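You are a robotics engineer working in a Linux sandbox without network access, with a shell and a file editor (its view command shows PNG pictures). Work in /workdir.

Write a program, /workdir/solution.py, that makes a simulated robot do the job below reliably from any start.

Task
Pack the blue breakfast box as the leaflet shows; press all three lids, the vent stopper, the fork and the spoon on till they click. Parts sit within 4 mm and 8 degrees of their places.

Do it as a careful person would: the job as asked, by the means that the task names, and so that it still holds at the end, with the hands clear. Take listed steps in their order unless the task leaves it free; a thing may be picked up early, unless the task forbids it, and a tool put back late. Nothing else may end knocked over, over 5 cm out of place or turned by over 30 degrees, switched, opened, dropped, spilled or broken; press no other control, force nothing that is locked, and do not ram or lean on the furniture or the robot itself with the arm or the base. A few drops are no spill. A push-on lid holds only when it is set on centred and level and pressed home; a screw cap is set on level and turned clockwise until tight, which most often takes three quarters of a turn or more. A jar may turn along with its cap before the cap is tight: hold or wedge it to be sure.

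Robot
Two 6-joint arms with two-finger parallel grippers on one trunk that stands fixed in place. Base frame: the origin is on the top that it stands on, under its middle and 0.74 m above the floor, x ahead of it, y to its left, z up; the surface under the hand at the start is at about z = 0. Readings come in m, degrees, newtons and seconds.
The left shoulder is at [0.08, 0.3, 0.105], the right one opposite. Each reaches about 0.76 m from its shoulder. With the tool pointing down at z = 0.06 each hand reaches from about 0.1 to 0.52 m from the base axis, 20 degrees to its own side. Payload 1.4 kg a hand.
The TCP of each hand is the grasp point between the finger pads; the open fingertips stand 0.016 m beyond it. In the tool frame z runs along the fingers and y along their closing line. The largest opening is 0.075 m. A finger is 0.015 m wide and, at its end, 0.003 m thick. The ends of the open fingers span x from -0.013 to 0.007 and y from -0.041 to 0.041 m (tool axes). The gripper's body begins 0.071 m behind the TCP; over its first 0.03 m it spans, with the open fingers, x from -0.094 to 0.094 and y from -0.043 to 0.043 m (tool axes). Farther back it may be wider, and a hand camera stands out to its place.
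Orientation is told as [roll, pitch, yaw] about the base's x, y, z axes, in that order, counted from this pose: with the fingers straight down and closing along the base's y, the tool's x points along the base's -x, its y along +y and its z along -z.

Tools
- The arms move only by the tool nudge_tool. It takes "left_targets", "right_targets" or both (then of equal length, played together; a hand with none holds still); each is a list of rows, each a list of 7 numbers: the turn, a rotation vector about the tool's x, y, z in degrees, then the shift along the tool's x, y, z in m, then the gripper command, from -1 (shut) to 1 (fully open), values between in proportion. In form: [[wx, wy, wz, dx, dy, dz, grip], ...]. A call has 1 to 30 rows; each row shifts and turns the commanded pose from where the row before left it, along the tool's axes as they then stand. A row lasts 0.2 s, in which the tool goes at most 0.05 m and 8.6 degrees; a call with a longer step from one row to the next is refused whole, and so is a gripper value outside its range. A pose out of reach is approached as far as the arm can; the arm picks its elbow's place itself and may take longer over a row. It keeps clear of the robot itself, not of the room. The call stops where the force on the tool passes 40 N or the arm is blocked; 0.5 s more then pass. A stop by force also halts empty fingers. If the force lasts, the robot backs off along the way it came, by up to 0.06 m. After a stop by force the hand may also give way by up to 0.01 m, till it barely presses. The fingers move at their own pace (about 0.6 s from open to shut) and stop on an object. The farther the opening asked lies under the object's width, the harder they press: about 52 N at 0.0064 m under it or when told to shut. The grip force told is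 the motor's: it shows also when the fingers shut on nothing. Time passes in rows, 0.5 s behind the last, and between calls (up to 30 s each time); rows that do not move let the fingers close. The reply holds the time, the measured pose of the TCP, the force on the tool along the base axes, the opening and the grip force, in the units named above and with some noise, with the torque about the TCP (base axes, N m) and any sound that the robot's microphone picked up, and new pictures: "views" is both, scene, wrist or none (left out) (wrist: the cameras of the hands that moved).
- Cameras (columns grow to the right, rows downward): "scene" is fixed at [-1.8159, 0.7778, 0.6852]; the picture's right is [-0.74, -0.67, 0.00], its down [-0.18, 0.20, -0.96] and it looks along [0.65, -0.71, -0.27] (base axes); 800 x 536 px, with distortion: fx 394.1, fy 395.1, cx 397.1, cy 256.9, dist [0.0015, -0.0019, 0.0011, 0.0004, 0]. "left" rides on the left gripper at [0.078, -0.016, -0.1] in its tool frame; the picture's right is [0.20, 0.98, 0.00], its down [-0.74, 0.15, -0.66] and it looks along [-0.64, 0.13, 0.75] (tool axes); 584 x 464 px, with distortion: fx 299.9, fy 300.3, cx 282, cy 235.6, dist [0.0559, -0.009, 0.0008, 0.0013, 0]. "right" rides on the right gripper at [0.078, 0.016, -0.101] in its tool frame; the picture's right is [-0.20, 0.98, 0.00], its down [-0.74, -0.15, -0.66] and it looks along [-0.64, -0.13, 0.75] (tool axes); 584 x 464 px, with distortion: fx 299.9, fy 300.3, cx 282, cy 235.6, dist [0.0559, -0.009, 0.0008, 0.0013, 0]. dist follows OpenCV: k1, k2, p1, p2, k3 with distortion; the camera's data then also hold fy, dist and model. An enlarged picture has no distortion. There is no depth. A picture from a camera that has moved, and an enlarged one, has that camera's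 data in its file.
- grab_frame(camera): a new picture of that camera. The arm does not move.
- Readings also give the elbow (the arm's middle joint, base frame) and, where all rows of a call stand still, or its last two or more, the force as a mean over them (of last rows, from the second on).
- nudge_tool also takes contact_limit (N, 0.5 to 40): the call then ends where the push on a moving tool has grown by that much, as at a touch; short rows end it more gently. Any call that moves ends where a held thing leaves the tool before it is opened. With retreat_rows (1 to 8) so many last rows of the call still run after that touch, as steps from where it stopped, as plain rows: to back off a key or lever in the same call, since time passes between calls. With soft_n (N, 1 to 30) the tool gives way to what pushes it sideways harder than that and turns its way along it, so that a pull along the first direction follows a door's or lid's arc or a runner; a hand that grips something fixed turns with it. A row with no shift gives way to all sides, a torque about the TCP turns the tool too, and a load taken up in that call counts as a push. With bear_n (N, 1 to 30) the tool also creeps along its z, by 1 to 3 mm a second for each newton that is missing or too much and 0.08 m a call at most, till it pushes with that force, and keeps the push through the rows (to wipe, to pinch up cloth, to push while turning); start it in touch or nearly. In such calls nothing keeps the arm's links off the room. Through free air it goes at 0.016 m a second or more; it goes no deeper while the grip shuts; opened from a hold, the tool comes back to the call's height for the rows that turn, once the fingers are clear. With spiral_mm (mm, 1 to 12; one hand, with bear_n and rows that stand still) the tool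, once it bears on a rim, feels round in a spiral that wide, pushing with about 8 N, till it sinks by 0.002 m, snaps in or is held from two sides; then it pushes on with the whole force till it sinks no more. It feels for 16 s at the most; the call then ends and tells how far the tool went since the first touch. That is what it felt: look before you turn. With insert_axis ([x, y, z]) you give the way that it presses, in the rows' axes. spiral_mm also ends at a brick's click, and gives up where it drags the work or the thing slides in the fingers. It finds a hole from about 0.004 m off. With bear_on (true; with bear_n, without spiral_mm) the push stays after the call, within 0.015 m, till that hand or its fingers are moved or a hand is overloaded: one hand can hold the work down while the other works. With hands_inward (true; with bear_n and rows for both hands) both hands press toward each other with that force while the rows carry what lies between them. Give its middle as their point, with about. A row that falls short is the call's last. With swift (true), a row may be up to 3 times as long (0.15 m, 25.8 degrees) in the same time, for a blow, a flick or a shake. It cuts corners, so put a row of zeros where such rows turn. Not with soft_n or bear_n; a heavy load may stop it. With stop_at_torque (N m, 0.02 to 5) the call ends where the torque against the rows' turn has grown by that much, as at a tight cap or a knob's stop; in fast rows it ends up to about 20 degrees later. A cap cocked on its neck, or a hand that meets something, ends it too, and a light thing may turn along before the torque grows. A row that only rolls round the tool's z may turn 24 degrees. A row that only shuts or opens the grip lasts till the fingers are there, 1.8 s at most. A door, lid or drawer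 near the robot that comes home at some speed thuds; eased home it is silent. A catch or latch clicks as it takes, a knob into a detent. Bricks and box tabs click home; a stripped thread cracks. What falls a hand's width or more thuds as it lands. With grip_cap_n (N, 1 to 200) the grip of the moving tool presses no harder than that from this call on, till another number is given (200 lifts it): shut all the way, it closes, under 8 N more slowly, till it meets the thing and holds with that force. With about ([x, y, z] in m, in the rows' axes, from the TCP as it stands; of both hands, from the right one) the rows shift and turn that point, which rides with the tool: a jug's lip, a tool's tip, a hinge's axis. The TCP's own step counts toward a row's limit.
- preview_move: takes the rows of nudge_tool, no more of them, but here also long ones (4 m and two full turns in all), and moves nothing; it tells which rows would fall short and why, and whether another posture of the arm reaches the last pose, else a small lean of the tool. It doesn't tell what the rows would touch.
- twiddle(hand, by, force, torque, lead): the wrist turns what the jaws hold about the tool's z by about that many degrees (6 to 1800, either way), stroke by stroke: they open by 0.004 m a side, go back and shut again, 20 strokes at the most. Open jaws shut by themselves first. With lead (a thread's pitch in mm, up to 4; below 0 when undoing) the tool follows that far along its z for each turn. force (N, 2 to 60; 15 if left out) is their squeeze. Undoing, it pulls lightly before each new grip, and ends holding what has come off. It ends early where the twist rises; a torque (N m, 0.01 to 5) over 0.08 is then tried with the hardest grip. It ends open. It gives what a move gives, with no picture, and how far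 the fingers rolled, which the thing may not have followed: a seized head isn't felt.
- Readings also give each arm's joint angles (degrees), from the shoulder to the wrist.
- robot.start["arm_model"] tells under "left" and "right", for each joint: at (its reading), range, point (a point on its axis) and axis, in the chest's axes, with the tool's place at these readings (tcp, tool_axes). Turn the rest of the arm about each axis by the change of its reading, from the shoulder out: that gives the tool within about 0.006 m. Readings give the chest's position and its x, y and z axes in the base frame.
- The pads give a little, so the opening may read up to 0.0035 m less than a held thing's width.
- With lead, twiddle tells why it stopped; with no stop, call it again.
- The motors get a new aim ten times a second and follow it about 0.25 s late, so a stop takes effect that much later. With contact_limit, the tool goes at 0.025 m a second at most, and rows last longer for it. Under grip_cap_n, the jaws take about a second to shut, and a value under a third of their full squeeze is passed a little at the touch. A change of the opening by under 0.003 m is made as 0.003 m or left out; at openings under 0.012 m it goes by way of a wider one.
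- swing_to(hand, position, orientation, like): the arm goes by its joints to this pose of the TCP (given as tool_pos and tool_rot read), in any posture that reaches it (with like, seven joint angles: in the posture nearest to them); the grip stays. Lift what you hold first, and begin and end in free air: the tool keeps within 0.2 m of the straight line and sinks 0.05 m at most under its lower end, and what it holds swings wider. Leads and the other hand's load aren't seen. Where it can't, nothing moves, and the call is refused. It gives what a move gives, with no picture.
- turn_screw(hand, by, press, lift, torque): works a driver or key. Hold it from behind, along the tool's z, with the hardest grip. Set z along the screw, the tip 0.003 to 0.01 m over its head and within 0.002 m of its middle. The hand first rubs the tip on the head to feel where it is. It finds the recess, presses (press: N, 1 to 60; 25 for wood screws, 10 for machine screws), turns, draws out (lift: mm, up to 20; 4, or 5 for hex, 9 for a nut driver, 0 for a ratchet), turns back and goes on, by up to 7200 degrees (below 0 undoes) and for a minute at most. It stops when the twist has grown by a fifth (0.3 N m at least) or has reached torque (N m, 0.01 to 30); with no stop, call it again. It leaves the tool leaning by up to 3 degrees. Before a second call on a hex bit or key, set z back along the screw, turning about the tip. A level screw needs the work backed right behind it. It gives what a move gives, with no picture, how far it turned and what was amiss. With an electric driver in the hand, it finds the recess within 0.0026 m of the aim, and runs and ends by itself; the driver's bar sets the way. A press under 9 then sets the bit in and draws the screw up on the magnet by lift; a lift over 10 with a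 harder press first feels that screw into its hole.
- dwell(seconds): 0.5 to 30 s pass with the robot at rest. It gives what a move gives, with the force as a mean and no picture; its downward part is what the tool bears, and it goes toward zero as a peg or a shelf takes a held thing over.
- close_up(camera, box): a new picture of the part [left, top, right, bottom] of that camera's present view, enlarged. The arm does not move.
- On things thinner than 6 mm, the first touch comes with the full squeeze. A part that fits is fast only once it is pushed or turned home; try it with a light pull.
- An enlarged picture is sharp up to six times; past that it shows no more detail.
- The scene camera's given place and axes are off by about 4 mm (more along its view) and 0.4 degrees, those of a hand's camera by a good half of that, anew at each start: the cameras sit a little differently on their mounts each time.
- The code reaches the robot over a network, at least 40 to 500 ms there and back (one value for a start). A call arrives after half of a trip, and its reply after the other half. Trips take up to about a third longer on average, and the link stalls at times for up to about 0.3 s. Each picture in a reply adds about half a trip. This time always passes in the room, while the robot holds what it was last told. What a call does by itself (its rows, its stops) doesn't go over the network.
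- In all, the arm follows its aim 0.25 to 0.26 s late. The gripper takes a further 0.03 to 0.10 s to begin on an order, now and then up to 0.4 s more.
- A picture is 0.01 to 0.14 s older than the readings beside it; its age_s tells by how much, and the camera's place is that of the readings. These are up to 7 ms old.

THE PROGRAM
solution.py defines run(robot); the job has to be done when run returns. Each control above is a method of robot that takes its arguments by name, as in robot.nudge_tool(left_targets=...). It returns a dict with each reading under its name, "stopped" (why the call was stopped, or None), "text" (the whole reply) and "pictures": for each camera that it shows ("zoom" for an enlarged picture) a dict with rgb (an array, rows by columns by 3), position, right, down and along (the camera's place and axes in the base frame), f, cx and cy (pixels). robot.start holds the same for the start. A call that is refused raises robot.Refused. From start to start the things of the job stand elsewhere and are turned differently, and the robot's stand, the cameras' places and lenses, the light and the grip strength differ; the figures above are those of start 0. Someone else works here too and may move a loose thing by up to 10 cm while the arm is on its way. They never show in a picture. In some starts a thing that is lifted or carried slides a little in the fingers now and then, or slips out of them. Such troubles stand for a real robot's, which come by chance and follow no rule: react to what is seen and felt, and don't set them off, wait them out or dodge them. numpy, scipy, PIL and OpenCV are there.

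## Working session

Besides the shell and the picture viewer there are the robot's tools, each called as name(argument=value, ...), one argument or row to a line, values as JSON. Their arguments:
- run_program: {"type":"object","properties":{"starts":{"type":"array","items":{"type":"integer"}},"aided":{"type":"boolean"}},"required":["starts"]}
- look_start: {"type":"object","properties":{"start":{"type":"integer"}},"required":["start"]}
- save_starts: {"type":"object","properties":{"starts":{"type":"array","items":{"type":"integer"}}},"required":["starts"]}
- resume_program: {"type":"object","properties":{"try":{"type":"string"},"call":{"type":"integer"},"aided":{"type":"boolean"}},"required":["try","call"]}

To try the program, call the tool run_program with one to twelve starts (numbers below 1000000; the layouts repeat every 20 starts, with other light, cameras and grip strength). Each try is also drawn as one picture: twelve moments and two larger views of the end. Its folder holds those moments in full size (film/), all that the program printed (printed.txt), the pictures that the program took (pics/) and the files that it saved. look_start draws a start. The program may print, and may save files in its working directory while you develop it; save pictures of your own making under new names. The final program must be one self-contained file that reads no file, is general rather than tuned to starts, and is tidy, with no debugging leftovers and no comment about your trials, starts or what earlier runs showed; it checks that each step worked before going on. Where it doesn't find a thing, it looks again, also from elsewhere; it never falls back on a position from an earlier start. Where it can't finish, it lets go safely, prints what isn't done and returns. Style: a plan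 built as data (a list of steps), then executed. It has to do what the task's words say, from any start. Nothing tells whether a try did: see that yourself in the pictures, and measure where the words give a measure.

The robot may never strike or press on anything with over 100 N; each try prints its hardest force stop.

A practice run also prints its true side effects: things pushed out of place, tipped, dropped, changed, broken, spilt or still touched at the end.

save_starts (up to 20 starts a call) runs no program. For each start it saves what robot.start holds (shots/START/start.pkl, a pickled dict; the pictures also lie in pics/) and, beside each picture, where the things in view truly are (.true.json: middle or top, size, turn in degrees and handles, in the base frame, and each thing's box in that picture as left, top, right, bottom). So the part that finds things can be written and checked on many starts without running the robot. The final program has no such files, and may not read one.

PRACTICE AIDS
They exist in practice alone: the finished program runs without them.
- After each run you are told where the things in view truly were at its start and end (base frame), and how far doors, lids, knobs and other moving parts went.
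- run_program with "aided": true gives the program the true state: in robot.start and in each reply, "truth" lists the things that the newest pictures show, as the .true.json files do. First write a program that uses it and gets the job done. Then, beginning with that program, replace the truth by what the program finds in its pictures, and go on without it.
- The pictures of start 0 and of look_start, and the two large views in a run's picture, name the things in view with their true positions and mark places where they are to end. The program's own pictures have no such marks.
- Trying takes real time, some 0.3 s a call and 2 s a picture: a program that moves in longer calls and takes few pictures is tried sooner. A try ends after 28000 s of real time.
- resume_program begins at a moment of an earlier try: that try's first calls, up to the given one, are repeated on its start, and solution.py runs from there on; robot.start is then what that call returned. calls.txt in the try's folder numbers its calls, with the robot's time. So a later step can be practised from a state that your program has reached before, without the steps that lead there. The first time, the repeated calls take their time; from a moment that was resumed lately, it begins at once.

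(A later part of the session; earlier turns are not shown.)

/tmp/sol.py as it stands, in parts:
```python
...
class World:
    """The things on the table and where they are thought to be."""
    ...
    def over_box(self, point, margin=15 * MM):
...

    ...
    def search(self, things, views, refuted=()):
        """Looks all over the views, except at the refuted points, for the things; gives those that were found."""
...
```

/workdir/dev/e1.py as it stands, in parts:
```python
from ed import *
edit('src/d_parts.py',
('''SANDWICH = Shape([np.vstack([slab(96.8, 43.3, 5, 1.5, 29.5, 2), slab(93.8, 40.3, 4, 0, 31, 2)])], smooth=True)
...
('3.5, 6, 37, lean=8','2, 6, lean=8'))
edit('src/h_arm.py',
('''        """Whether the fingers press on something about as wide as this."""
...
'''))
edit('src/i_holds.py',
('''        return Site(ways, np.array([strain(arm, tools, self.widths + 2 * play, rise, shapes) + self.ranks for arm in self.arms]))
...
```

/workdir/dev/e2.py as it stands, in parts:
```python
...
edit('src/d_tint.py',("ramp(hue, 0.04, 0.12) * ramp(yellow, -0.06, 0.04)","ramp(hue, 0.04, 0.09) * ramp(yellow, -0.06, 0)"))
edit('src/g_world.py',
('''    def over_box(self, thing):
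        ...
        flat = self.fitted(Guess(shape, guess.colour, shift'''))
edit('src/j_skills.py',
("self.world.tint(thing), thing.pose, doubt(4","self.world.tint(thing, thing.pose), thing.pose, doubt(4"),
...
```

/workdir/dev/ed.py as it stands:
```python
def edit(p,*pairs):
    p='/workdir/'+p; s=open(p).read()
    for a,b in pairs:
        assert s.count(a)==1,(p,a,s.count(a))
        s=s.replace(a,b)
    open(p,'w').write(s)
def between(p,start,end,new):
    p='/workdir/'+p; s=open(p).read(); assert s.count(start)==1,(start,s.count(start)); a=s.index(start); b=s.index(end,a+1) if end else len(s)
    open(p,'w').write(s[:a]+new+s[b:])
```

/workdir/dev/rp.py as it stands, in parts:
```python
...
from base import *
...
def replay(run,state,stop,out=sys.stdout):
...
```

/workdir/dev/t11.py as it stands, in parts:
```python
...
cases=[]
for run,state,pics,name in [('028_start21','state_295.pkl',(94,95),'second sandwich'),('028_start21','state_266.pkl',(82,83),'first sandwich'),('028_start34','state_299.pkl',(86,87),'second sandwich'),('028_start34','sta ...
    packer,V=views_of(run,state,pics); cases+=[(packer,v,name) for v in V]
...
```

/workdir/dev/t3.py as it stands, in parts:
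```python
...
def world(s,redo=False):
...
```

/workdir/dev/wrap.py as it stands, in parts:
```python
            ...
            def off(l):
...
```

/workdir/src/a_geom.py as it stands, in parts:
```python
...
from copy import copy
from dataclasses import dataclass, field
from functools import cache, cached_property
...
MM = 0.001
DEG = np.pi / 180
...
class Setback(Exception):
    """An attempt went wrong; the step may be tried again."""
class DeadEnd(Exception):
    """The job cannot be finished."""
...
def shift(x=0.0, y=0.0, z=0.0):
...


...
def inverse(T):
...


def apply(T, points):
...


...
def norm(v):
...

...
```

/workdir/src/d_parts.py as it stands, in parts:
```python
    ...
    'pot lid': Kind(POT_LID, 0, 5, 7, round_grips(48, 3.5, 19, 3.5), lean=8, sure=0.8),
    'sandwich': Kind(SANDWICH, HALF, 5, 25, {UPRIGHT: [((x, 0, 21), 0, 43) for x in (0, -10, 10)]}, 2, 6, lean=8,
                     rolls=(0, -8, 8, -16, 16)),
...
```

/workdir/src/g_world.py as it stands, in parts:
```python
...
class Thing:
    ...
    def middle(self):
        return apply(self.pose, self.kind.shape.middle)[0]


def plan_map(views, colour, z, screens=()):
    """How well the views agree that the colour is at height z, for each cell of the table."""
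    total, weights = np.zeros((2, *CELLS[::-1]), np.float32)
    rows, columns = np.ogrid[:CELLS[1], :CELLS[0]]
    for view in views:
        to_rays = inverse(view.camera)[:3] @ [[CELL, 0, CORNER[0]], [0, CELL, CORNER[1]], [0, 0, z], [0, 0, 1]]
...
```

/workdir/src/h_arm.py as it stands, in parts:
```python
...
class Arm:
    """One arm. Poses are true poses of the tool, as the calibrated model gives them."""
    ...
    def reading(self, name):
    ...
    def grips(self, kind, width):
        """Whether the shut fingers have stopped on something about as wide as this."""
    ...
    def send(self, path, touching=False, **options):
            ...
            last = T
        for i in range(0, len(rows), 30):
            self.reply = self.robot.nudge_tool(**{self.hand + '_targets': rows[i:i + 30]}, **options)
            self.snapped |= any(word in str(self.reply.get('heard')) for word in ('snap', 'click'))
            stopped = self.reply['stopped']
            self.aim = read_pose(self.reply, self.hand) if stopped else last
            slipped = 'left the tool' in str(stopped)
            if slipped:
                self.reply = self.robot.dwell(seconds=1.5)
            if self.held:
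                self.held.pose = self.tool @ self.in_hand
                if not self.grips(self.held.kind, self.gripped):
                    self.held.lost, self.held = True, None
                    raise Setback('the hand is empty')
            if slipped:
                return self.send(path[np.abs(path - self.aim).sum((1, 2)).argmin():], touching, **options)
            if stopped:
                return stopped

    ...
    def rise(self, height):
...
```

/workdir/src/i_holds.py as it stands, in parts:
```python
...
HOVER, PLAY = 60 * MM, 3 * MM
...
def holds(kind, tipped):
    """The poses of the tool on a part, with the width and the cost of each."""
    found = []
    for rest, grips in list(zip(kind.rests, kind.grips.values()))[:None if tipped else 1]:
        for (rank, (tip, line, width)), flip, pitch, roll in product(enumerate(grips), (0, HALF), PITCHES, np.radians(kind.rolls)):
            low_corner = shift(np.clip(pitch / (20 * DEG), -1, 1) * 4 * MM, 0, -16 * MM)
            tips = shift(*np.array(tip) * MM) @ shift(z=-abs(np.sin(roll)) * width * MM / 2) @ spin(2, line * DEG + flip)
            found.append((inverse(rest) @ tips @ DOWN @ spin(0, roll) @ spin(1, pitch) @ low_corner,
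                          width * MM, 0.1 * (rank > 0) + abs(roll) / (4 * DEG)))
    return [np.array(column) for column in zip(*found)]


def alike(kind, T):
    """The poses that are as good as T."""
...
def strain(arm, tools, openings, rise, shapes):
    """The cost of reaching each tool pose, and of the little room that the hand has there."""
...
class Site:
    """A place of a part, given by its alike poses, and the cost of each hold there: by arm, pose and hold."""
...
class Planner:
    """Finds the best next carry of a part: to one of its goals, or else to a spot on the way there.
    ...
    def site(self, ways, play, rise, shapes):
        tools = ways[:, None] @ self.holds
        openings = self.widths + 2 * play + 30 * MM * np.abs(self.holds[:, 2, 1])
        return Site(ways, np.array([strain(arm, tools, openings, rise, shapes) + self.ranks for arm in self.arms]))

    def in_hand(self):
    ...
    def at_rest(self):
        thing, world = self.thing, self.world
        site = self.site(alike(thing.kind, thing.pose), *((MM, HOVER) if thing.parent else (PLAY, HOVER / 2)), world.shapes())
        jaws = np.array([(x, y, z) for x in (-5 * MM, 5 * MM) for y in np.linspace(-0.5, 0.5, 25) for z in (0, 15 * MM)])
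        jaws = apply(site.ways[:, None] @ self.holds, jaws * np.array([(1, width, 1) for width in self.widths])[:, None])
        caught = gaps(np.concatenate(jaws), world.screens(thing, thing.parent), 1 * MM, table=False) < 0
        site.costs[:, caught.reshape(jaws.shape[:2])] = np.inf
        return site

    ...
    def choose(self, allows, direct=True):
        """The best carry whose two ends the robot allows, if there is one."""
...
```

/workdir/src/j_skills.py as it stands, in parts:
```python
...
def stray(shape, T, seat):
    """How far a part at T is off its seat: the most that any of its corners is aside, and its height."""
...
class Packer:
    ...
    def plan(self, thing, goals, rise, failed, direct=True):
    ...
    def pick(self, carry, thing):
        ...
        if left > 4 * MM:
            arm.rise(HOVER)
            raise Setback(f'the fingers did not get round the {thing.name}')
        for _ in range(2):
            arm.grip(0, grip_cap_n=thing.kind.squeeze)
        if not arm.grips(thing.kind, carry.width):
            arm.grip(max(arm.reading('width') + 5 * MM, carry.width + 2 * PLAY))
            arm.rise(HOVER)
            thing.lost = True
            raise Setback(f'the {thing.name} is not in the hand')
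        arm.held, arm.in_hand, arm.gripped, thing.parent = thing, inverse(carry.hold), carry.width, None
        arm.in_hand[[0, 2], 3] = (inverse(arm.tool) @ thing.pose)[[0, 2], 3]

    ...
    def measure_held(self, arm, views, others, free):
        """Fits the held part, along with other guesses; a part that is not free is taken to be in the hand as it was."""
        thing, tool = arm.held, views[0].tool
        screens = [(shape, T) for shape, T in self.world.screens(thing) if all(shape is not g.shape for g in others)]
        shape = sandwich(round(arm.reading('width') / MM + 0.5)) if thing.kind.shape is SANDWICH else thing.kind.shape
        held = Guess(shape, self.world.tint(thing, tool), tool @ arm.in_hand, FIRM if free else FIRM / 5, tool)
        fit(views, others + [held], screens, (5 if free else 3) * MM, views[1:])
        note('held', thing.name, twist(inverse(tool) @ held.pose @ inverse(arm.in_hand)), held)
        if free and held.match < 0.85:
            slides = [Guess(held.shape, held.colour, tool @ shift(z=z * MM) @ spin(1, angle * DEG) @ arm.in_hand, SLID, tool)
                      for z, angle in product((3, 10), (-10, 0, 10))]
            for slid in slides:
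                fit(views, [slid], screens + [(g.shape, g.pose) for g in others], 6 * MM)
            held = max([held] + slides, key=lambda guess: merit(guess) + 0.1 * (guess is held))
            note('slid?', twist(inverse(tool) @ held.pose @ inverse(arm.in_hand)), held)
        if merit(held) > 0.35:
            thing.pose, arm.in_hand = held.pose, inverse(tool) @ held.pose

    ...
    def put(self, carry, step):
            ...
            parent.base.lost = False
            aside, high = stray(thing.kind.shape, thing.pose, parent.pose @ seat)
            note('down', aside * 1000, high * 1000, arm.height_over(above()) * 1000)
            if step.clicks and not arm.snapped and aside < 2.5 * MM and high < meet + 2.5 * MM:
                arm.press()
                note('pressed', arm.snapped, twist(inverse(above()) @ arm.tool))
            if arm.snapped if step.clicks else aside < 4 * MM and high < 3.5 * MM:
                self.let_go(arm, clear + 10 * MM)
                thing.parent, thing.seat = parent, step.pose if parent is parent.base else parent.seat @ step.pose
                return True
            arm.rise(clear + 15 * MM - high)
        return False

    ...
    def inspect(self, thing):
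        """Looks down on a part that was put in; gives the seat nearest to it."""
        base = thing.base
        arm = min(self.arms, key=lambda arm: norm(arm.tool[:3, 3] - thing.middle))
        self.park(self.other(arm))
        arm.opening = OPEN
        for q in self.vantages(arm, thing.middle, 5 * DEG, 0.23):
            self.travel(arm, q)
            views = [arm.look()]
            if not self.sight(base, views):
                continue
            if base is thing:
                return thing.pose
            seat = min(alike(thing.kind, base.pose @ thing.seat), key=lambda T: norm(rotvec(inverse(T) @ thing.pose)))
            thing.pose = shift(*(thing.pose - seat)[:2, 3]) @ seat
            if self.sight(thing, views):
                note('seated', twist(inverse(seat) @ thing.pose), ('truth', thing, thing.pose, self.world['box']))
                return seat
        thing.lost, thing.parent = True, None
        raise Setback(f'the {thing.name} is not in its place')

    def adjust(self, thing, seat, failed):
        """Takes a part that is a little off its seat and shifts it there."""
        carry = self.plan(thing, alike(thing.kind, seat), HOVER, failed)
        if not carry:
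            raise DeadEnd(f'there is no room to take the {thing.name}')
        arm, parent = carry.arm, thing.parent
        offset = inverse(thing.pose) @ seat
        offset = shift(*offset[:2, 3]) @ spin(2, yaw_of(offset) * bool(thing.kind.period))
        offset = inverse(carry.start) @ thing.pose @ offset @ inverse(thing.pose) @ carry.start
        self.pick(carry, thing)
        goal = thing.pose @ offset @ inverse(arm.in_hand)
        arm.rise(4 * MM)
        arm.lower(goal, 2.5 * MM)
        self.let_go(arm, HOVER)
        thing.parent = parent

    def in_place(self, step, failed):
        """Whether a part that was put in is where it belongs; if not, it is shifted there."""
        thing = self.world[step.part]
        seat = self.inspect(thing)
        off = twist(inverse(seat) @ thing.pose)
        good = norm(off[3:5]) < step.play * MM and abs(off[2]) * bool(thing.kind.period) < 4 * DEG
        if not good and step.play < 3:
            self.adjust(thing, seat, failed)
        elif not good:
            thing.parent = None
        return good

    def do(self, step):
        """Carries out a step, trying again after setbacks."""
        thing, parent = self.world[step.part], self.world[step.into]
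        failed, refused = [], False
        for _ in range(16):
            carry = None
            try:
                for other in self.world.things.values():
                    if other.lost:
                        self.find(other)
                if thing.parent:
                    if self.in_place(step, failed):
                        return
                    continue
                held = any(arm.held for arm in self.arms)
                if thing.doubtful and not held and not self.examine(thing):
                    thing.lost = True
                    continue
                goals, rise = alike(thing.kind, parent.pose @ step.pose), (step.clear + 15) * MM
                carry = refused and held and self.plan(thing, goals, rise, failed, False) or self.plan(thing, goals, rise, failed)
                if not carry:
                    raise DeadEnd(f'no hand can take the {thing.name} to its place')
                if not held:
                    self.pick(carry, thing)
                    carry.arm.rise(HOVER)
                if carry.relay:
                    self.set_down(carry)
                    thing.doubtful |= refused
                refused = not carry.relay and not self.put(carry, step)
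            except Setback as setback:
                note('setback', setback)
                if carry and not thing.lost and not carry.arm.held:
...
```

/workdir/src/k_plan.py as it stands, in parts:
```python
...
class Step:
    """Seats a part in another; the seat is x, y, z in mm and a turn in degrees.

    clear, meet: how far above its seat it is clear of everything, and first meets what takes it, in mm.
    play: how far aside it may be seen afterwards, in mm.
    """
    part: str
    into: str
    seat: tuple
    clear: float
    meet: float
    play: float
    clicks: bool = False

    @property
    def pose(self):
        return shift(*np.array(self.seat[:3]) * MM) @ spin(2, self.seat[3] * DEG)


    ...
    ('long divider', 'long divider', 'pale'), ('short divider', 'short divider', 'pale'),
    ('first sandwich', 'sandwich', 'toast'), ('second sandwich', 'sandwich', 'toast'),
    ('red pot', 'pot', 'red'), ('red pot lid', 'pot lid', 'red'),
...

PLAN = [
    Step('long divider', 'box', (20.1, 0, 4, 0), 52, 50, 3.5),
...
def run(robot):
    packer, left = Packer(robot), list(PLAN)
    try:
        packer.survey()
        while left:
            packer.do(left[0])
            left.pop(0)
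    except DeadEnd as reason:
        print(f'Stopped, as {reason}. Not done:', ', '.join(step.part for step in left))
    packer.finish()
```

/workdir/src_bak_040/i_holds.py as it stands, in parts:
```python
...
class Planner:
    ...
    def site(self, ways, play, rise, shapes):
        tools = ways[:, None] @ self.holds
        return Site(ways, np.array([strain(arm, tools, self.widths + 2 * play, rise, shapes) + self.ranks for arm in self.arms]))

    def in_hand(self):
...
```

```bash
cd /workdir; cat > dev/e3.py <<'EOF'
from ed import *
edit('src/h_arm.py',
('''                self.reply = self.robot.dwell(seconds=1.5)
''','''                self.reply = self.robot.dwell(seconds=2.5)
'''),
('''                if not self.grips(self.held.kind, self.gripped):
                    self.held.lost, self.held = True, None
''','''                if self.reading('width') < 0.3 * self.gripped:
                    self.held.lost, self.held = True, None
                    self.rise(HOVER)
'''))
edit('src/j_skills.py',("self.world.tint(thing, tool), tool @ arm.in_hand","self.world.tint(thing, thing.pose), tool @ arm.in_hand"))
EOF
./py e3.py; cat > dev/t12.py <<'EOF'
from rp import *
import io
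def tint(z):
    def f(self,thing,T): return 'warm' if thing.colour=='toast' and self.over_box(T[:3,3]) and T[2,3]<z else thing.colour
    return f
for run,state in [('028_start21',266),('028_start21',295),('028_start34',254),('028_start34',299),('028_start35',238),('028_start26',219),('028_start36',260),('028_start36',303)]:
    if not os.path.exists(f'/workdir/runs/{run}/state_{state}.pkl'): print('no',run,state); continue
    for z in (1,0.04):
        S.World.tint=tint(z); send,do=S.Arm.send,S.Packer.do
        f=io.StringIO(); robot,packer,i=replay(run,state,None,f)
        try: packer.do(PLAN[i])
        except (rec.End,DeadEnd) as e: pass
        S.Arm.send,S.Packer.do=send,do
        print(run,state,z); print('\n'.join('   '+l[:110].replace(' sandwich','') for l in f.getvalue().split('\n') if re.search(' (held|slid.|at) ',l)))
EOF
ls runs/028_start36/state*; ./py t12.py
```

```text
runs/028_start36/state_127.pkl
runs/028_start36/state_159.pkl
runs/028_start36/state_195.pkl
runs/028_start36/state_259.pkl
runs/028_start36/state_303.pkl
runs/028_start36/state_334.pkl
runs/028_start36/state_34.pkl
runs/028_start36/state_376.pkl
runs/028_start36/state_423.pkl
runs/028_start36/state_459.pkl
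runs/028_start36/state_62.pkl
runs/028_start36/state_96.pkl
028_start21 266 1
   #281/85 held first [0.5 3.5 0.5 -2.5 -0.1 -2.6] m0.35 s346
   #281/85 slid? [0.9 13.3 -0.3 -4.5 1.1 5.7] m0.59 s335
   #281/85 at est(-44.3 -24.3 84.9 -0.5) true(-43.2 -25.5 86.0 0 t8)
   #285/87 held first [0.0 -0.1 0.0 -0.1 0.1 -0.1] m0.83 s166
   #285/87 at est(-40.1 -27.7 26.1 -0.0) true(-38.6 -29.9 27.0 0 t9)
   #290/89 held first [-0.0 0.3 -0.0 0.0 0.0 -0.2] m0.58 s140
   #290/89 at est(-36.5 -28.8 17.6 -0.4) true(-35.7 -29.6 20.0 0 t2)
028_start21 266 0.04
   #281/85 held first [0.5 2.7 0.5 -1.8 -0.1 -3.5] m0.27 s351
   #281/85 slid? [0.9 13.3 -0.3 -4.6 1.1 5.9] m0.50 s336
   #281/85 at est(-44.2 -24.4 85.0 -0.6) true(-43.2 -25.5 86.0 0 t8)
   #285/87 held first [0.0 -0.1 0.0 -0.2 0.1 -0.2] m0.82 s164
   #285/87 at est(-40.0 -27.7 26.1 -0.0) true(-38.6 -29.9 27.0 0 t9)
   #290/89 held first [-0.0 0.3 -0.0 0.0 0.0 -0.2] m0.52 s138
   #290/89 at est(-36.4 -28.8 17.6 -0.4) true(-35.7 -29.6 20.0 0 t2)
028_start21 295 1
   #317/97 held second [0.0 -0.5 0.2 0.2 -0.1 0.1] m0.99 s326
   #317/97 at est(-36.8 22.5 89.3 -0.0) true(-37.0 22.7 89.0 0 t0)
   #321/99 held second [0.0 -0.0 0.0 -0.0 0.0 -0.1] m0.93 s171
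   #321/99 at est(-39.1 24.3 33.7 -0.8) true(-38.2 23.5 33.0 0 t7)
   #326/101 held second [0.0 -0.5 -0.0 -0.0 -0.0 -0.1] m0.67 s186
   #326/101 at est(-36.5 24.6 26.1 -1.1) true(-36.2 23.8 25.0 -1 t6)
   #333/103 held second [-0.0 -0.0 0.0 0.9 0.1 -0.3] m0.09 s261
   #333/103 slid? [-0.0 -0.0 0.0 0.9 0.1 -0.3] m0.09 s261
   #333/103 at est(-36.5 24.4 26.2 -0.5) true(-37.2 23.6 20.0 -1 t0)
   #343/105 held second [-0.0 -0.1 -0.0 -0.0 0.0 -0.0] m0.04 s226
   #343/105 at est(-37.0 22.4 62.1 -0.8) true(-36.2 23.8 20.0 -1 t0)
   #347/107 held second [0.0 -0.1 -0.0 -0.1 -0.0 -0.1] m0.01 s261
   #347/107 at est(-82.1 37.5 181.8 -21.8) true(-36.2 23.8 20.0 -1 t0)
   #351/109 held second [0.0 -1.5 -0.2 0.6 -0.1 -0.2] m0.05 s261
   #351/109 slid? [0.0 -1.5 -0.2 0.6 -0.1 -0.2] m0.05 s261
   #351/109 at est(-19.4 -8.6 114.2 14.1) true(-35.8 -28.6 20.0 0 t0)
   #355/111 held second [-0.0 -0.0 -0.0 -0.1 0.0 -0.0] m0.01 s263
   #355/111 at est(-75.1 -34.1 219.9 38.6) true(-35.8 -28.6 20.0 0 t0)
   #359/113 held second [-0.0 0.1 0.0 0.1 0.0 -0.0] m0.03 s163
   #359/113 at est(-59.8 -55.3 101.3 22.0) true(-35.8 -28.6 20.0 0 t0)
028_start21 295 0.04
   #317/97 held second [0.0 -0.5 0.2 0.2 -0.1 0.1] m0.81 s326
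   #317/97 slid? [0.0 -0.5 0.2 0.2 -0.1 0.1] m0.81 s326
   #317/97 at est(-36.8 22.4 89.3 -0.0) true(-37.0 22.7 89.0 0 t0)
   #321/99 held second [0.0 -0.0 0.0 -0.0 0.0 -0.1] m0.93 s171
   #321/99 at est(-39.1 24.3 33.6 -0.8) true(-38.2 23.5 33.0 0 t7)
   #326/101 held second [0.0 -0.5 -0.0 -0.0 -0.0 -0.1] m0.67 s186
   #326/101 at est(-36.5 24.6 26.1 -1.1) true(-36.2 23.8 25.0 -1 t6)
   #333/103 held second [-0.0 0.4 0.0 0.7 0.0 -0.6] m0.09 s263
   #333/103 slid? [-0.0 0.4 0.0 0.7 0.0 -0.6] m0.09 s263
   #333/103 at est(-36.5 24.4 26.2 -0.5) true(-37.2 23.6 20.0 -1 t0)
   #343/105 held second [-0.0 -0.1 -0.0 -0.0 0.0 -0.0] m0.03 s226
   #343/105 at est(-37.0 22.4 62.1 -0.8) true(-36.2 23.8 20.0 -1 t0)
   #347/107 held second [0.0 -0.1 -0.0 -0.1 -0.0 -0.1] m0.01 s261
   #347/107 at est(-82.0 37.5 181.8 -21.8) true(-36.2 23.8 20.0 -1 t0)
   #351/109 held second [0.0 -2.0 -0.2 0.7 0.0 -0.5] m0.04 s259
   #351/109 slid? [0.0 -2.0 -0.2 0.7 0.0 -0.5] m0.04 s259
   #351/109 at est(-19.4 -8.6 114.2 14.1) true(-35.8 -28.6 20.0 0 t0)
   #355/111 held second [-0.0 -0.0 -0.0 -0.1 0.0 -0.0] m0.01 s263
   #355/111 at est(-75.1 -34.1 219.9 38.6) true(-35.8 -28.6 20.0 0 t0)
   #359/113 held second [-0.0 0.1 0.0 0.1 0.0 -0.0] m0.01 s163
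   #359/113 at est(-59.6 -55.2 101.1 22.0) true(-35.8 -28.6 20.0 0 t0)
028_start34 254 1
   #284/80 held first [0.2 -0.6 0.1 0.6 -0.2 1.3] m0.99 s338
   #284/80 at est(-38.3 -26.0 85.5 0.3) true(-39.5 -25.8 85.0 0 t1)
   #288/82 held first [-0.0 -0.4 0.0 0.1 0.0 -0.0] m0.81 s211
   #288/82 at est(-36.1 -27.1 34.9 -0.6) true(-36.2 -27.1 35.0 0 t7)
   #293/84 held first [-0.0 -0.5 0.0 -0.1 0.0 -0.0] m0.69 s197
   #293/84 at est(-38.3 -28.4 27.1 -0.4) true(-38.9 -28.7 27.0 0 t8)
   #301/86 held first [0.0 -0.2 -0.0 0.0 -0.1 0.1] m0.07 s266
   #301/86 slid? [0.0 -0.2 -0.0 0.0 -0.1 0.1] m0.07 s266
   #301/86 at est(-39.0 -29.1 26.2 -0.1) true(-39.1 -27.7 20.0 0 t0)
   #312/88 held first [0.0 0.0 -0.0 0.0 -0.0 0.0] m0.08 s207
   #312/88 at est(-461.1 36.4 42.5 -24.4) true(-37.2 25.8 88.0 0 t9)
028_start34 254 0.04
   #284/80 held first [0.2 -0.6 0.1 0.6 -0.2 1.3] m0.70 s338
   #284/80 slid? [0.2 -0.6 0.1 0.6 -0.2 1.3] m0.70 s338
   #284/80 at est(-38.3 -26.0 85.5 0.3) true(-39.5 -25.8 85.0 0 t1)
   #288/82 held first [-0.0 -0.4 0.0 0.1 0.0 -0.0] m0.81 s211
   #288/82 at est(-36.1 -27.1 35.0 -0.6) true(-36.2 -27.1 35.0 0 t7)
   #293/84 held first [-0.0 -0.5 0.0 -0.1 0.0 -0.0] m0.68 s197
   #293/84 at est(-38.3 -28.4 27.1 -0.3) true(-38.9 -28.7 27.0 0 t8)
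   #301/86 held first [0.0 0.0 0.0 -0.5 0.0 0.2] m0.07 s263
   #301/86 slid? [0.0 0.0 0.0 -0.5 0.0 0.2] m0.07 s263
   #301/86 at est(-39.0 -29.1 26.2 -0.1) true(-39.1 -27.7 20.0 0 t0)
   #312/88 held first [0.0 0.0 -0.0 0.0 -0.0 0.0] m0.09 s207
   #312/88 at est(-461.1 36.4 42.5 -24.4) true(-37.2 25.8 88.0 0 t9)
028_start34 299 1
   #313/89 held second [0.7 -3.6 -0.3 2.4 -1.1 2.0] m0.65 s336
   #313/89 slid? [0.7 -3.6 -0.3 2.4 -1.1 2.0] m0.65 s336
   #313/89 at est(-37.1 25.2 88.6 0.0) true(-37.2 25.8 88.0 0 t9)
   #317/91 held second [0.0 -0.1 0.0 0.0 0.1 0.1] m0.92 s208
   #317/91 at est(-38.1 26.7 28.7 0.6) true(-37.6 27.8 27.0 0 t5)
028_start34 299 0.04
   #313/89 held second [0.7 -3.7 -0.3 2.4 -1.1 2.0] m0.49 s336
   #313/89 slid? [0.7 -3.7 -0.3 2.4 -1.1 2.0] m0.49 s336
   #313/89 at est(-37.1 25.3 88.6 0.0) true(-37.2 25.8 88.0 0 t9)
   #317/91 held second [0.0 -0.0 0.0 0.0 0.1 0.1] m0.91 s211
   #317/91 at est(-38.2 26.8 28.7 0.6) true(-37.6 27.8 27.0 0 t5)
028_start35 238 1

028_start35 238 0.04

028_start26 219 1
   #233/74 held first [0.1 0.5 0.0 -0.9 0.2 1.3] m0.89 s326
   #233/74 at est(-39.3 -27.0 85.6 0.3) true(-39.0 -27.0 86.0 0 t0)
   #237/76 held first [0.0 -0.7 0.0 -0.3 0.0 -0.2] m1.00 s182
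   #237/76 at est(-38.4 -24.6 29.7 0.2) true(-37.0 -24.0 29.0 0 t0)
   #242/78 held first [0.0 0.0 0.0 -0.1 -0.0 -0.1] m0.77 s162
   #242/78 at est(-36.4 -24.1 21.2 0.6) true(-37.0 -24.0 21.0 0 t1)
028_start26 219 0.04
   #233/74 held first [0.1 0.5 0.0 -0.9 0.2 1.3] m0.69 s327
   #233/74 slid? [0.1 0.5 0.0 -0.9 0.2 1.3] m0.69 s327
   #233/74 at est(-39.3 -27.1 85.6 0.3) true(-39.0 -27.0 86.0 0 t0)
   #237/76 held first [0.0 -0.7 0.0 -0.3 0.0 -0.2] m1.00 s183
   #237/76 at est(-38.3 -24.6 29.7 0.2) true(-37.0 -24.0 29.0 0 t0)
   #242/78 held first [0.0 0.0 0.0 -0.1 -0.0 -0.1] m0.77 s162
   #242/78 at est(-36.3 -24.1 21.1 0.6) true(-37.0 -24.0 21.0 0 t1)
no 028_start36 260
028_start36 303 1

028_start36 303 0.04
```

```bash
cd /workdir; cat > dev/e4.py <<'EOF'
from ed import *
edit('src/d_parts.py',('2, 6, lean=8','2, 7, lean=8'))
edit('src/i_holds.py',
('''        openings = self.widths + 2 * play + 30 * MM * np.abs(self.holds[:, 2, 1])
        return Site(ways, np.array([strain(arm, tools, openings, rise, shapes) + self.ranks for arm in self.arms]))
''','''        return Site(ways, np.array([strain(arm, tools, self.widths + 2 * play, rise, shapes) + self.ranks for arm in self.arms]))
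'''),
('''                          width * MM, 0.1''','''                          (width + 25 * abs(roll)) * MM, 0.1'''),
('''*((MM, HOVER) if thing.parent else (PLAY, HOVER / 2))''','''*((MM, HOVER) if world.over_box(thing.middle, 0) else (PLAY, HOVER / 2))'''))
edit('src/j_skills.py',
('''            thing.lost = True
            raise Setback(f'the {thing.name} is not in the hand')''','''            thing.lost, thing.parent = True, None
            raise Setback(f'the {thing.name} is not in the hand')'''),
('''                thing.parent, thing.seat = parent, step.pose if parent is parent.base else parent.seat @ step.pose
''','''                thing.join(parent, step.pose)
'''),
('''        """Takes a part that is a little off its seat and shifts it there."""
        carry = self.plan(thing, alike(thing.kind, seat), HOVER, failed)
        if not carry:
            raise DeadEnd(f'there is no room to take the {thing.name}')
        arm, parent''','''        """Takes a part that is a little off its seat and shifts it there; tells whether there was room for that."""
        carry = self.plan(thing, alike(thing.kind, seat), HOVER, failed)
        if not carry:
            return False
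        arm, parent'''),
('''        thing.parent = parent

''','''        thing.parent = parent
        return True

'''),
('''        good = norm(off[3:5]) < step.play * MM and abs(off[2]) * bool(thing.kind.period) < 4 * DEG
        if not good and step.play < 3:
            self.adjust(thing, seat, failed)
        elif not good:
            thing.parent = None
        return good
''','''        aside, askew = norm(off[3:5]), abs(off[2]) * bool(thing.kind.period)
        if aside < step.play * MM and askew < 4 * DEG:
            return True
        if not step.loose:
            thing.parent = None
        elif not self.adjust(thing, seat, failed):
            if aside < 4 * MM and askew < 8 * DEG:
                return True
            raise DeadEnd(f'there is no room to shift the {thing.name}')
        return False
'''),
('''                if thing.parent:
                    if self.in_place(step, failed):
                        return
                    continue
                held = any(arm.held for arm in self.arms)
''','''                held = any(arm.held for arm in self.arms)
                goals, rise = alike(thing.kind, parent.pose @ step.pose), (step.clear + 15) * MM
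                aside, high = min(stray(thing.kind.shape, thing.pose, goal) for goal in goals)
                if step.loose and not step.clicks and not held and aside < 10 * MM and abs(high) < 3 * MM:
                    thing.join(parent, step.pose)
                if thing.parent:
                    if self.in_place(step, failed):
                        return
                    continue
'''),
('''                    continue
                goals, rise = alike(thing.kind, parent.pose @ step.pose), (step.clear + 15) * MM
                carry =''','''                    continue
                carry ='''))
edit('src/g_world.py',
('''        return apply(self.pose, self.kind.shape.middle)[0]


def plan_map''','''        return apply(self.pose, self.kind.shape.middle)[0]

    def join(self, parent, seat):
        """Makes it a part of the parent; its seat is kept in the frame of the large thing that this sits in."""
        self.parent, self.seat = parent, seat if parent is parent.base else parent.seat @ seat


def plan_map'''))
between('src/k_plan.py','PLAN = [','def run','''FILLING = [
    Step('long divider', 'box', (20.1, 0, 4, 0), 52, 50, 3.5),
    Step('short divider', 'box', (57.5, 0, 4, 90), 52, 50, 3.5),
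    Step('red pot', 'box', (58, -30.5, 4, 0), 52, 0, 2.9, loose=True),
    Step('green pot', 'box', (58, 30.5, 4, 0), 52, 0, 2.9, loose=True),
    Step('red pot lid', 'red pot', (0, 0, 28, 0), 25, 8, 2.3, loose=True, clicks=True),
    Step('green pot lid', 'green pot', (0, 0, 28, 0), 25, 8, 2.3, loose=True, clicks=True),
    Step('first sandwich', 'box', (-37.5, -27, 5, 0), 51, 0, 2.5, loose=True),
    Step('second sandwich', 'box', (-37.5, 27, 5, 0), 51, 0, 2.5, loose=True),
]
# A step whose part is already in only checks it, and shifts it back if need be.
LAST_LOOK = [replace(step, play=3) for step in FILLING[4:7]]
CLOSING = [
    Step('box lid', 'box', (0, 0, 48.3, 0), 15, 9, 5, clicks=True),
    Step('stopper', 'box lid', (74, 0, 6, 0), 25, 5, 5, clicks=True),
    Step('fork', 'box lid', (0, -43, 15, 0), 20, 7, 5, clicks=True),
    Step('spoon', 'box lid', (0, 43, 15, 0), 20, 7, 5, clicks=True),
]
PLAN = FILLING + LAST_LOOK + CLOSING


''')
edit('src/k_plan.py',
('''    play: how far aside it may be seen afterwards, in mm.
''','''    play: how far aside it may be seen afterwards, in mm.
    loose: whether it can be shifted about afterwards.
'''),
('''    clicks: bool = False
''','''    loose: bool = False
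    clicks: bool = False
'''),
("', '.join(step.part for step in left))","', '.join(dict.fromkeys(step.part for step in left)))"))
edit('src/a_geom.py',('dataclass, field','dataclass, field, replace'))
EOF
./py e4.py; cat > dev/t8.py <<'EOF'
from rp import *
robot,packer,i=replay('028_start26',262,None,open('/tmp/x.log','w'))
W=packer.world; t=W['second sandwich']; step=PLAN[i]
c=Planner(W,packer.arms,t,alike(t.kind,W['box'].pose@step.pose),0.066).choose(lambda a,T:True)
print(c and (c.cost,c.relay,c.width,(c.start@c.hold)[:3,2],c.seat[:3,3]))
t=W['first sandwich']; seat=W['box'].pose@PLAN[6].pose
for second in (0,1):
  if second: W['second sandwich'].pose=W['box'].pose@step.pose
  for dx,dy in [(0,-2),(0,-3),(-3,-3),(0,-4),(0,-5),(0,-7),(0,3),(0,5),(5,0),(-5,0)]:
    t.pose=seat@shift(dx*MM,dy*MM)
    c=Planner(W,packer.arms,t,alike(t.kind,seat),HOVER).choose(lambda a,T:True)
    print(second,dx,dy,c and (round(c.cost,1),round(c.width*1000),(inverse(seat)@c.start@c.hold)[:3,2]))
EOF
./py t8.py
```

```text
(np.float64(11.523122235678631), True, np.float64(0.04998131700797732), array([ 0. ,  0.1, -1. ]), array([0.3, 0.5, 0. ]))
0 0 -2 (np.float64(6.6), 46, array([ 0. , -0.1, -1. ]))
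0 0 -3 (np.float64(6.7), 46, array([ 0. , -0.1, -1. ]))
0 -3 -3 (np.float64(6.7), 46, array([ 0. , -0.1, -1. ]))
0 0 -4 (np.float64(7.9), 46, array([ 0. , -0.1, -1. ]))
0 0 -5 None
0 0 -7 None
0 0 3 (np.float64(3.0), 43, array([ 0.,  0., -1.]))
0 0 5 (np.float64(3.0), 43, array([ 0.,  0., -1.]))
0 5 0 (np.float64(3.0), 43, array([ 0.,  0., -1.]))
0 -5 0 (np.float64(3.0), 43, array([ 0.,  0., -1.]))
1 0 -2 (np.float64(7.3), 46, array([ 0. , -0.1, -1. ]))
1 0 -3 (np.float64(7.4), 46, array([ 0. , -0.1, -1. ]))
1 -3 -3 (np.float64(7.4), 46, array([ 0. , -0.1, -1. ]))
1 0 -4 (np.float64(8.7), 46, array([ 0. , -0.1, -1. ]))
1 0 -5 None
1 0 -7 None
1 0 3 (np.float64(3.0), 43, array([ 0.,  0., -1.]))
1 0 5 (np.float64(3.5), 43, array([ 0.,  0., -1.]))
1 5 0 (np.float64(3.0), 43, array([ 0.,  0., -1.]))
1 -5 0 (np.float64(3.0), 43, array([ 0.,  0., -1.]))
```

run_program(
  starts=[46,41,54,55,58,43],
  aided=true,
)

```text
start 46: the program ran to its end; ended at 1013 s after 560 calls; force stops 0; side effects: none; picture: runs/040_start46/film.png
truly, at the start (base frame, m): blue breakfast box middle [0.286, 0.203, 0.028], turned -90.0 degrees; long divider middle [0.354, 0.378, 0.033], turned -90.0 degrees; short divider middle [0.209, 0.38, 0.033], turned 0.0 degrees; green dip pot middle [0.101, 0.532, 0.018], turned 6.0 degrees; red dip pot middle [0.184, 0.545, 0.028], turned -90.0 degrees; toasted sandwich middle [0.461, 0.559, 0.023], turned 127.0 degrees; toasted sandwich middle [0.358, 0.567, 0.026], turned -105.0 degrees; green pot lid middle [0.264, 0.46, 0.015], turned -90.0 degrees; box lid middle [0.391, -0.117, 0.026], turned 167.0 degrees; orange fork middle [0.172, -0.039, 0.023], turned -93.0 degrees; orange spoon middle [0.231, -0.042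, 0.023], turned -93.0 degrees; napkin middle [0.276, -0.37, 0.024], its own corners [[0.283, -0.385, 0.001], [0.339, -0.451, 0.005], [0.352, -0.379, 0.031], [0.157, -0.283, 0.003]], 23% lying open; grey packing board middle [0.294, 0.485, 0.013], turned -90.0 degrees; black packing board middle [0.279, -0.091, 0.009], turned -93.0 degrees
truly, at the end (base frame, m): blue breakfast box middle [0.286, 0.202, 0.028], turned -89.0 degrees; long divider middle [0.286, 0.18, 0.027], turned -89.0 degrees; short divider middle [0.287, 0.144, 0.027], turned -89.0 degrees; green dip pot middle [0.317, 0.146, 0.022], turned 20.0 degrees; red dip pot middle [0.255, 0.144, 0.022], turned 117.0 degrees; toasted sandwich middle [0.312, 0.24, 0.02], turned 91.0 degrees; toasted sandwich middle [0.258, 0.239, 0.02], turned 90.0 degrees; green pot lid middle [0.317, 0.146, 0.037], turned -32.0 degrees; box lid middle [0.286, 0.202, 0.064], turned -89.0 degrees; orange vent stopper middle [0.287, 0.128, 0.063], turned 47.0 degrees; orange fork middle [0.242, 0.202, 0.068], turned -90.0 degrees; orange spoon middle [0.329, 0.203, 0.068], turned -89.0 degrees; grey packing board middle [0.294, 0.485, 0.013], turned -90.0 degrees; napkin middle [0.276, -0.37, 0.024], its own corners [[0.283, -0.385, 0.001], [0.339, -0.451, 0.005], [0.352, -0.379, 0.031], [0.157, -0.283, 0.003]], 23% lying open

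start 41: the program ran to its end; ended at 972 s after 458 calls; force stops 0; side effects: none; picture: runs/040_start41/film.png
truly, at the start (base frame, m): blue breakfast box middle [0.326, 0.015, 0.028], turned -97.0 degrees; long divider middle [0.404, 0.228, 0.033], turned -90.0 degrees; short divider middle [0.259, 0.23, 0.033], turned 0.0 degrees; green dip pot middle [0.24, 0.146, 0.021], turned -1.0 degrees; red dip pot middle [0.234, 0.395, 0.028], turned -90.0 degrees; toasted sandwich middle [0.159, 0.455, 0.016], turned -91.0 degrees; toasted sandwich middle [0.519, 0.322, 0.021], turned -109.0 degrees; green pot lid middle [0.314, 0.31, 0.015], turned -90.0 degrees; red pot lid middle [0.144, 0.194, 0.005], turned 165.0 degrees; box lid middle [0.404, -0.225, 0.026], turned -90.0 degrees; orange fork middle [0.234, -0.209, 0.023], turned -90.0 degrees; orange spoon middle [0.294, -0.208, 0.023], turned -90.0 degrees; grey packing board middle [0.344, 0.335, 0.013], turned -90.0 degrees; black packing board middle [0.344, -0.255, 0.009], turned -90.0 degrees; napkin middle [0.326, -0.52, 0.024], its own corners [[0.333, -0.535, 0.001], [0.389, -0.601, 0.005], [0.402, -0.529, 0.031], [0.207, -0.433, 0.003]], 23% lying open; leaflet middle [0.596, 0.04, 0.133], turned -90.0 degrees
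truly, at the end (base frame, m): blue breakfast box middle [0.326, 0.014, 0.028], turned -97.0 degrees; long divider middle [0.323, -0.007, 0.027], turned -97.0 degrees; toasted sandwich middle [0.302, 0.053, 0.02], turned 83.0 degrees; green pot lid middle [0.349, -0.047, 0.037], turned -67.0 degrees; box lid middle [0.326, 0.014, 0.064], turned -97.0 degrees; orange vent stopper middle [0.317, -0.06, 0.063], turned 125.0 degrees; orange fork middle [0.283, 0.02, 0.068], turned -97.0 degrees; orange spoon middle [0.368, 0.009, 0.068], turned -97.0 degrees; napkin middle [0.326, -0.518, 0.018], its own corners [[0.335, -0.539, 0.001], [0.395, -0.602, 0.008], [0.403, -0.529, 0.025], [0.207, -0.433, 0.003]], 23% lying open; grey packing board middle [0.344, 0.335, 0.013], turned -90.0 degrees; black packing board middle [0.344, -0.255, 0.009], turned -90.0 degrees

start 54: the program ran to its end; ended at 843 s after 479 calls; force stops 0; side effects: none; picture: runs/040_start54/film.png
truly, at the start (base frame, m): blue breakfast box middle [0.245, -0.002, 0.028], turned -102.0 degrees; long divider middle [0.354, 0.178, 0.033], turned -90.0 degrees; short divider middle [0.209, 0.18, 0.033], turned 0.0 degrees; green dip pot middle [0.16, 0.422, 0.028], turned 93.0 degrees; red dip pot middle [0.184, 0.345, 0.028], turned -90.0 degrees; toasted sandwich middle [0.45, 0.311, 0.024], turned 117.0 degrees; toasted sandwich middle [0.376, 0.444, 0.024], turned -37.0 degrees; red pot lid middle [0.078, 0.155, 0.005], turned 89.0 degrees; box lid middle [0.403, -0.346, 0.026], turned 12.0 degrees; orange fork middle [0.171, -0.258, 0.023], turned -88.0 degrees; orange spoon middle [0.231, -0.256, 0.023], turned -88.0 degrees; grey packing board middle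 [0.294, 0.285, 0.013], turned -90.0 degrees; black packing board middle [0.282, -0.301, 0.009], turned -88.0 degrees; napkin middle [0.276, -0.57, 0.024], its own corners [[0.283, -0.585, 0.001], [0.339, -0.651, 0.005], [0.352, -0.579, 0.031], [0.157, -0.483, 0.003]], 23% lying open; leaflet middle [0.562, 0.008, 0.133], turned -90.0 degrees
truly, at the end (base frame, m): blue breakfast box middle [0.244, -0.001, 0.028], turned -102.0 degrees; long divider middle [0.239, -0.022, 0.027], turned -102.0 degrees; toasted sandwich middle [0.226, 0.04, 0.02], turned 78.0 degrees; toasted sandwich middle [0.278, 0.03, 0.02], turned -102.0 degrees; box lid middle [0.244, -0.001, 0.064], turned -102.0 degrees; orange vent stopper middle [0.228, -0.073, 0.063], turned 153.0 degrees; orange fork middle [0.202, 0.008, 0.068], turned -102.0 degrees; orange spoon middle [0.286, -0.009, 0.068], turned -102.0 degrees; napkin middle [0.276, -0.57, 0.024], its own corners [[0.283, -0.585, 0.001], [0.339, -0.651, 0.005], [0.352, -0.579, 0.031], [0.157, -0.483, 0.003]], 23% lying open; black packing board middle [0.282, -0.301, 0.009], turned -88.0 degrees; grey packing board middle [0.294, 0.285, 0.013], turned -90.0 degrees

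start 55: the program ran to its end; ended at 964 s after 517 calls; force stops 0; side effects: none; picture: runs/040_start55/film.png
truly, at the start (base frame, m): blue breakfast box middle [0.327, 0.06, 0.028], turned -98.0 degrees; long divider middle [0.404, 0.228, 0.033], turned -90.0 degrees; green dip pot middle [0.453, 0.504, 0.023], turned 83.0 degrees; red dip pot middle [0.234, 0.395, 0.028], turned -90.0 degrees; toasted sandwich middle [0.474, 0.351, 0.026], turned -153.0 degrees; toasted sandwich middle [0.166, 0.138, 0.016], turned -100.0 degrees; green pot lid middle [0.314, 0.31, 0.015], turned -90.0 degrees; red pot lid middle [0.191, 0.28, 0.014], turned 141.0 degrees; box lid middle [0.404, -0.225, 0.026], turned -90.0 degrees; orange fork middle [0.234, -0.209, 0.023], turned -90.0 degrees; orange spoon middle [0.294, -0.208, 0.023], turned -90.0 degrees; grey packing board middle [0.344, 0.335, 0.013], turned -90.0 degrees; black packing board middle [0.344, -0.255, 0.009], turned -90.0 degrees; napkin middle [0.326, -0.52, 0.024], its own corners [[0.333, -0.535, 0.001], [0.389, -0.601, 0.005], [0.402, -0.529, 0.031], [0.207, -0.433, 0.003]], 23% lying open; leaflet middle [0.609, 0.019, 0.133], turned -91.0 degrees
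truly, at the end (base frame, m): blue breakfast box middle [0.326, 0.058, 0.028], turned -98.0 degrees; long divider middle [0.323, 0.037, 0.027], turned -98.0 degrees; green dip pot middle [0.348, -0.002, 0.022], turned -5.0 degrees; toasted sandwich middle [0.304, 0.098, 0.02], turned 81.0 degrees; green pot lid middle [0.348, -0.002, 0.037], turned -117.0 degrees; box lid middle [0.326, 0.058, 0.064], turned -98.0 degrees; orange vent stopper middle [0.316, -0.015, 0.063], turned 159.0 degrees; orange fork middle [0.284, 0.065, 0.068], turned -98.0 degrees; orange spoon middle [0.369, 0.053, 0.068], turned -98.0 degrees; napkin middle [0.326, -0.52, 0.023], its own corners [[0.333, -0.535, 0.001], [0.39, -0.601, 0.004], [0.401, -0.531, 0.033], [0.207, -0.433, 0.003]], 23% lying open; grey packing board middle [0.344, 0.335, 0.013], turned -90.0 degrees; black packing board middle [0.344, -0.255, 0.009], turned -90.0 degrees

start 58: the program ran to its end; ended at 1005 s after 557 calls; force stops 0; side effects: none; picture: runs/040_start58/film.png
truly, at the start (base frame, m): blue breakfast box middle [0.337, -0.066, 0.028], turned -114.0 degrees; long divider middle [0.404, 0.128, 0.033], turned -90.0 degrees; short divider middle [0.259, 0.13, 0.033], turned 0.0 degrees; green dip pot middle [0.136, 0.159, 0.018], turned 177.0 degrees; red dip pot middle [0.234, 0.295, 0.028], turned -90.0 degrees; toasted sandwich middle [0.468, 0.38, 0.026], turned 16.0 degrees; toasted sandwich middle [0.419, 0.218, 0.026], turned 0.0 degrees; green pot lid middle [0.314, 0.21, 0.015], turned -90.0 degrees; red pot lid middle [0.255, 0.363, 0.015], turned -40.0 degrees; box lid middle [0.404, -0.325, 0.026], turned -90.0 degrees; orange fork middle [0.234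, -0.309, 0.023], turned -90.0 degrees; orange spoon middle [0.294, -0.308, 0.023], turned -90.0 degrees; black packing board middle [0.344, -0.355, 0.009], turned -90.0 degrees; grey packing board middle [0.344, 0.235, 0.013], turned -90.0 degrees; leaflet middle [0.603, -0.075, 0.133], turned -92.0 degrees; napkin middle [0.326, -0.62, 0.024], its own corners [[0.333, -0.635, 0.001], [0.389, -0.701, 0.005], [0.402, -0.629, 0.031], [0.207, -0.533, 0.003]], 23% lying open
truly, at the end (base frame, m): blue breakfast box middle [0.336, -0.065, 0.028], turned -114.0 degrees; long divider middle [0.328, -0.086, 0.027], turned -114.0 degrees; toasted sandwich middle [0.328, -0.02, 0.02], turned -114.0 degrees; toasted sandwich middle [0.375, -0.04, 0.02], turned -113.0 degrees; box lid middle [0.336, -0.065, 0.064], turned -114.0 degrees; orange vent stopper middle [0.306, -0.133, 0.063], turned 81.0 degrees; orange fork middle [0.297, -0.048, 0.068], turned -114.0 degrees; orange spoon middle [0.376, -0.082, 0.068], turned -113.0 degrees; napkin middle [0.326, -0.62, 0.024], its own corners [[0.333, -0.635, 0.001], [0.389, -0.701, 0.005], [0.402, -0.629, 0.031], [0.207, -0.533, 0.003]], 23% lying open; black packing board middle [0.344, -0.355, 0.009], turned -90.0 degrees; grey packing board middle [0.344, 0.235, 0.013], turned -90.0 degrees

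start 43: the program ran to its end; ended at 1328 s after 645 calls; force stops 0; side effects: none; picture: runs/040_start43/film.png
truly, at the start (base frame, m): blue breakfast box middle [0.281, -0.025, 0.028], turned -107.0 degrees; long divider middle [0.354, 0.178, 0.033], turned -90.0 degrees; green dip pot middle [0.382, 0.473, 0.021], turned 175.0 degrees; red dip pot middle [0.184, 0.345, 0.028], turned -90.0 degrees; toasted sandwich middle [0.405, 0.367, 0.026], turned -7.0 degrees; toasted sandwich middle [0.373, 0.291, 0.026], turned -170.0 degrees; green pot lid middle [0.264, 0.26, 0.015], turned -90.0 degrees; red pot lid middle [0.131, 0.182, 0.012], turned 78.0 degrees; box lid middle [0.342, -0.275, 0.026], turned -88.0 degrees; orange vent stopper middle [0.131, -0.12, 0.009], turned 8.0 degrees; orange fork middle [0.172, -0.264, 0.023], turned -88.0 degrees; orange spoon middle [0.232, -0.262, 0.023], turned -88.0 degrees; grey packing board middle [0.294, 0.285, 0.013], turned -90.0 degrees; black packing board middle [0.283, -0.307, 0.009], turned -88.0 degrees; leaflet middle [0.566, -0.034, 0.133], turned -91.0 degrees; napkin middle [0.276, -0.57, 0.024], its own corners [[0.283, -0.585, 0.001], [0.339, -0.651, 0.005], [0.352, -0.579, 0.031], [0.157, -0.483, 0.003]], 23% lying open
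truly, at the end (base frame, m): blue breakfast box middle [0.281, -0.025, 0.028], turned -107.0 degrees; long divider middle [0.274, -0.046, 0.027], turned -107.0 degrees; green dip pot middle [0.294, -0.089, 0.022], turned 54.0 degrees; toasted sandwich middle [0.266, 0.018, 0.02], turned -107.0 degrees; toasted sandwich middle [0.317, 0.004, 0.02], turned -107.0 degrees; box lid middle [0.281, -0.025, 0.064], turned -107.0 degrees; orange vent stopper middle [0.259, -0.096, 0.063], turned 13.0 degrees; orange fork middle [0.24, -0.012, 0.068], turned -108.0 degrees; orange spoon middle [0.322, -0.038, 0.068], turned -107.0 degrees; napkin middle [0.278, -0.567, 0.013], its own corners [[0.288, -0.591, 0.001], [0.35, -0.652, 0.015], [0.351, -0.582, 0.024], [0.157, -0.484, 0.003]], 24% lying open; black packing board middle [0.283, -0.307, 0.009], turned -88.0 degrees; grey packing board middle [0.294, 0.285, 0.013], turned -90.0 degrees
```

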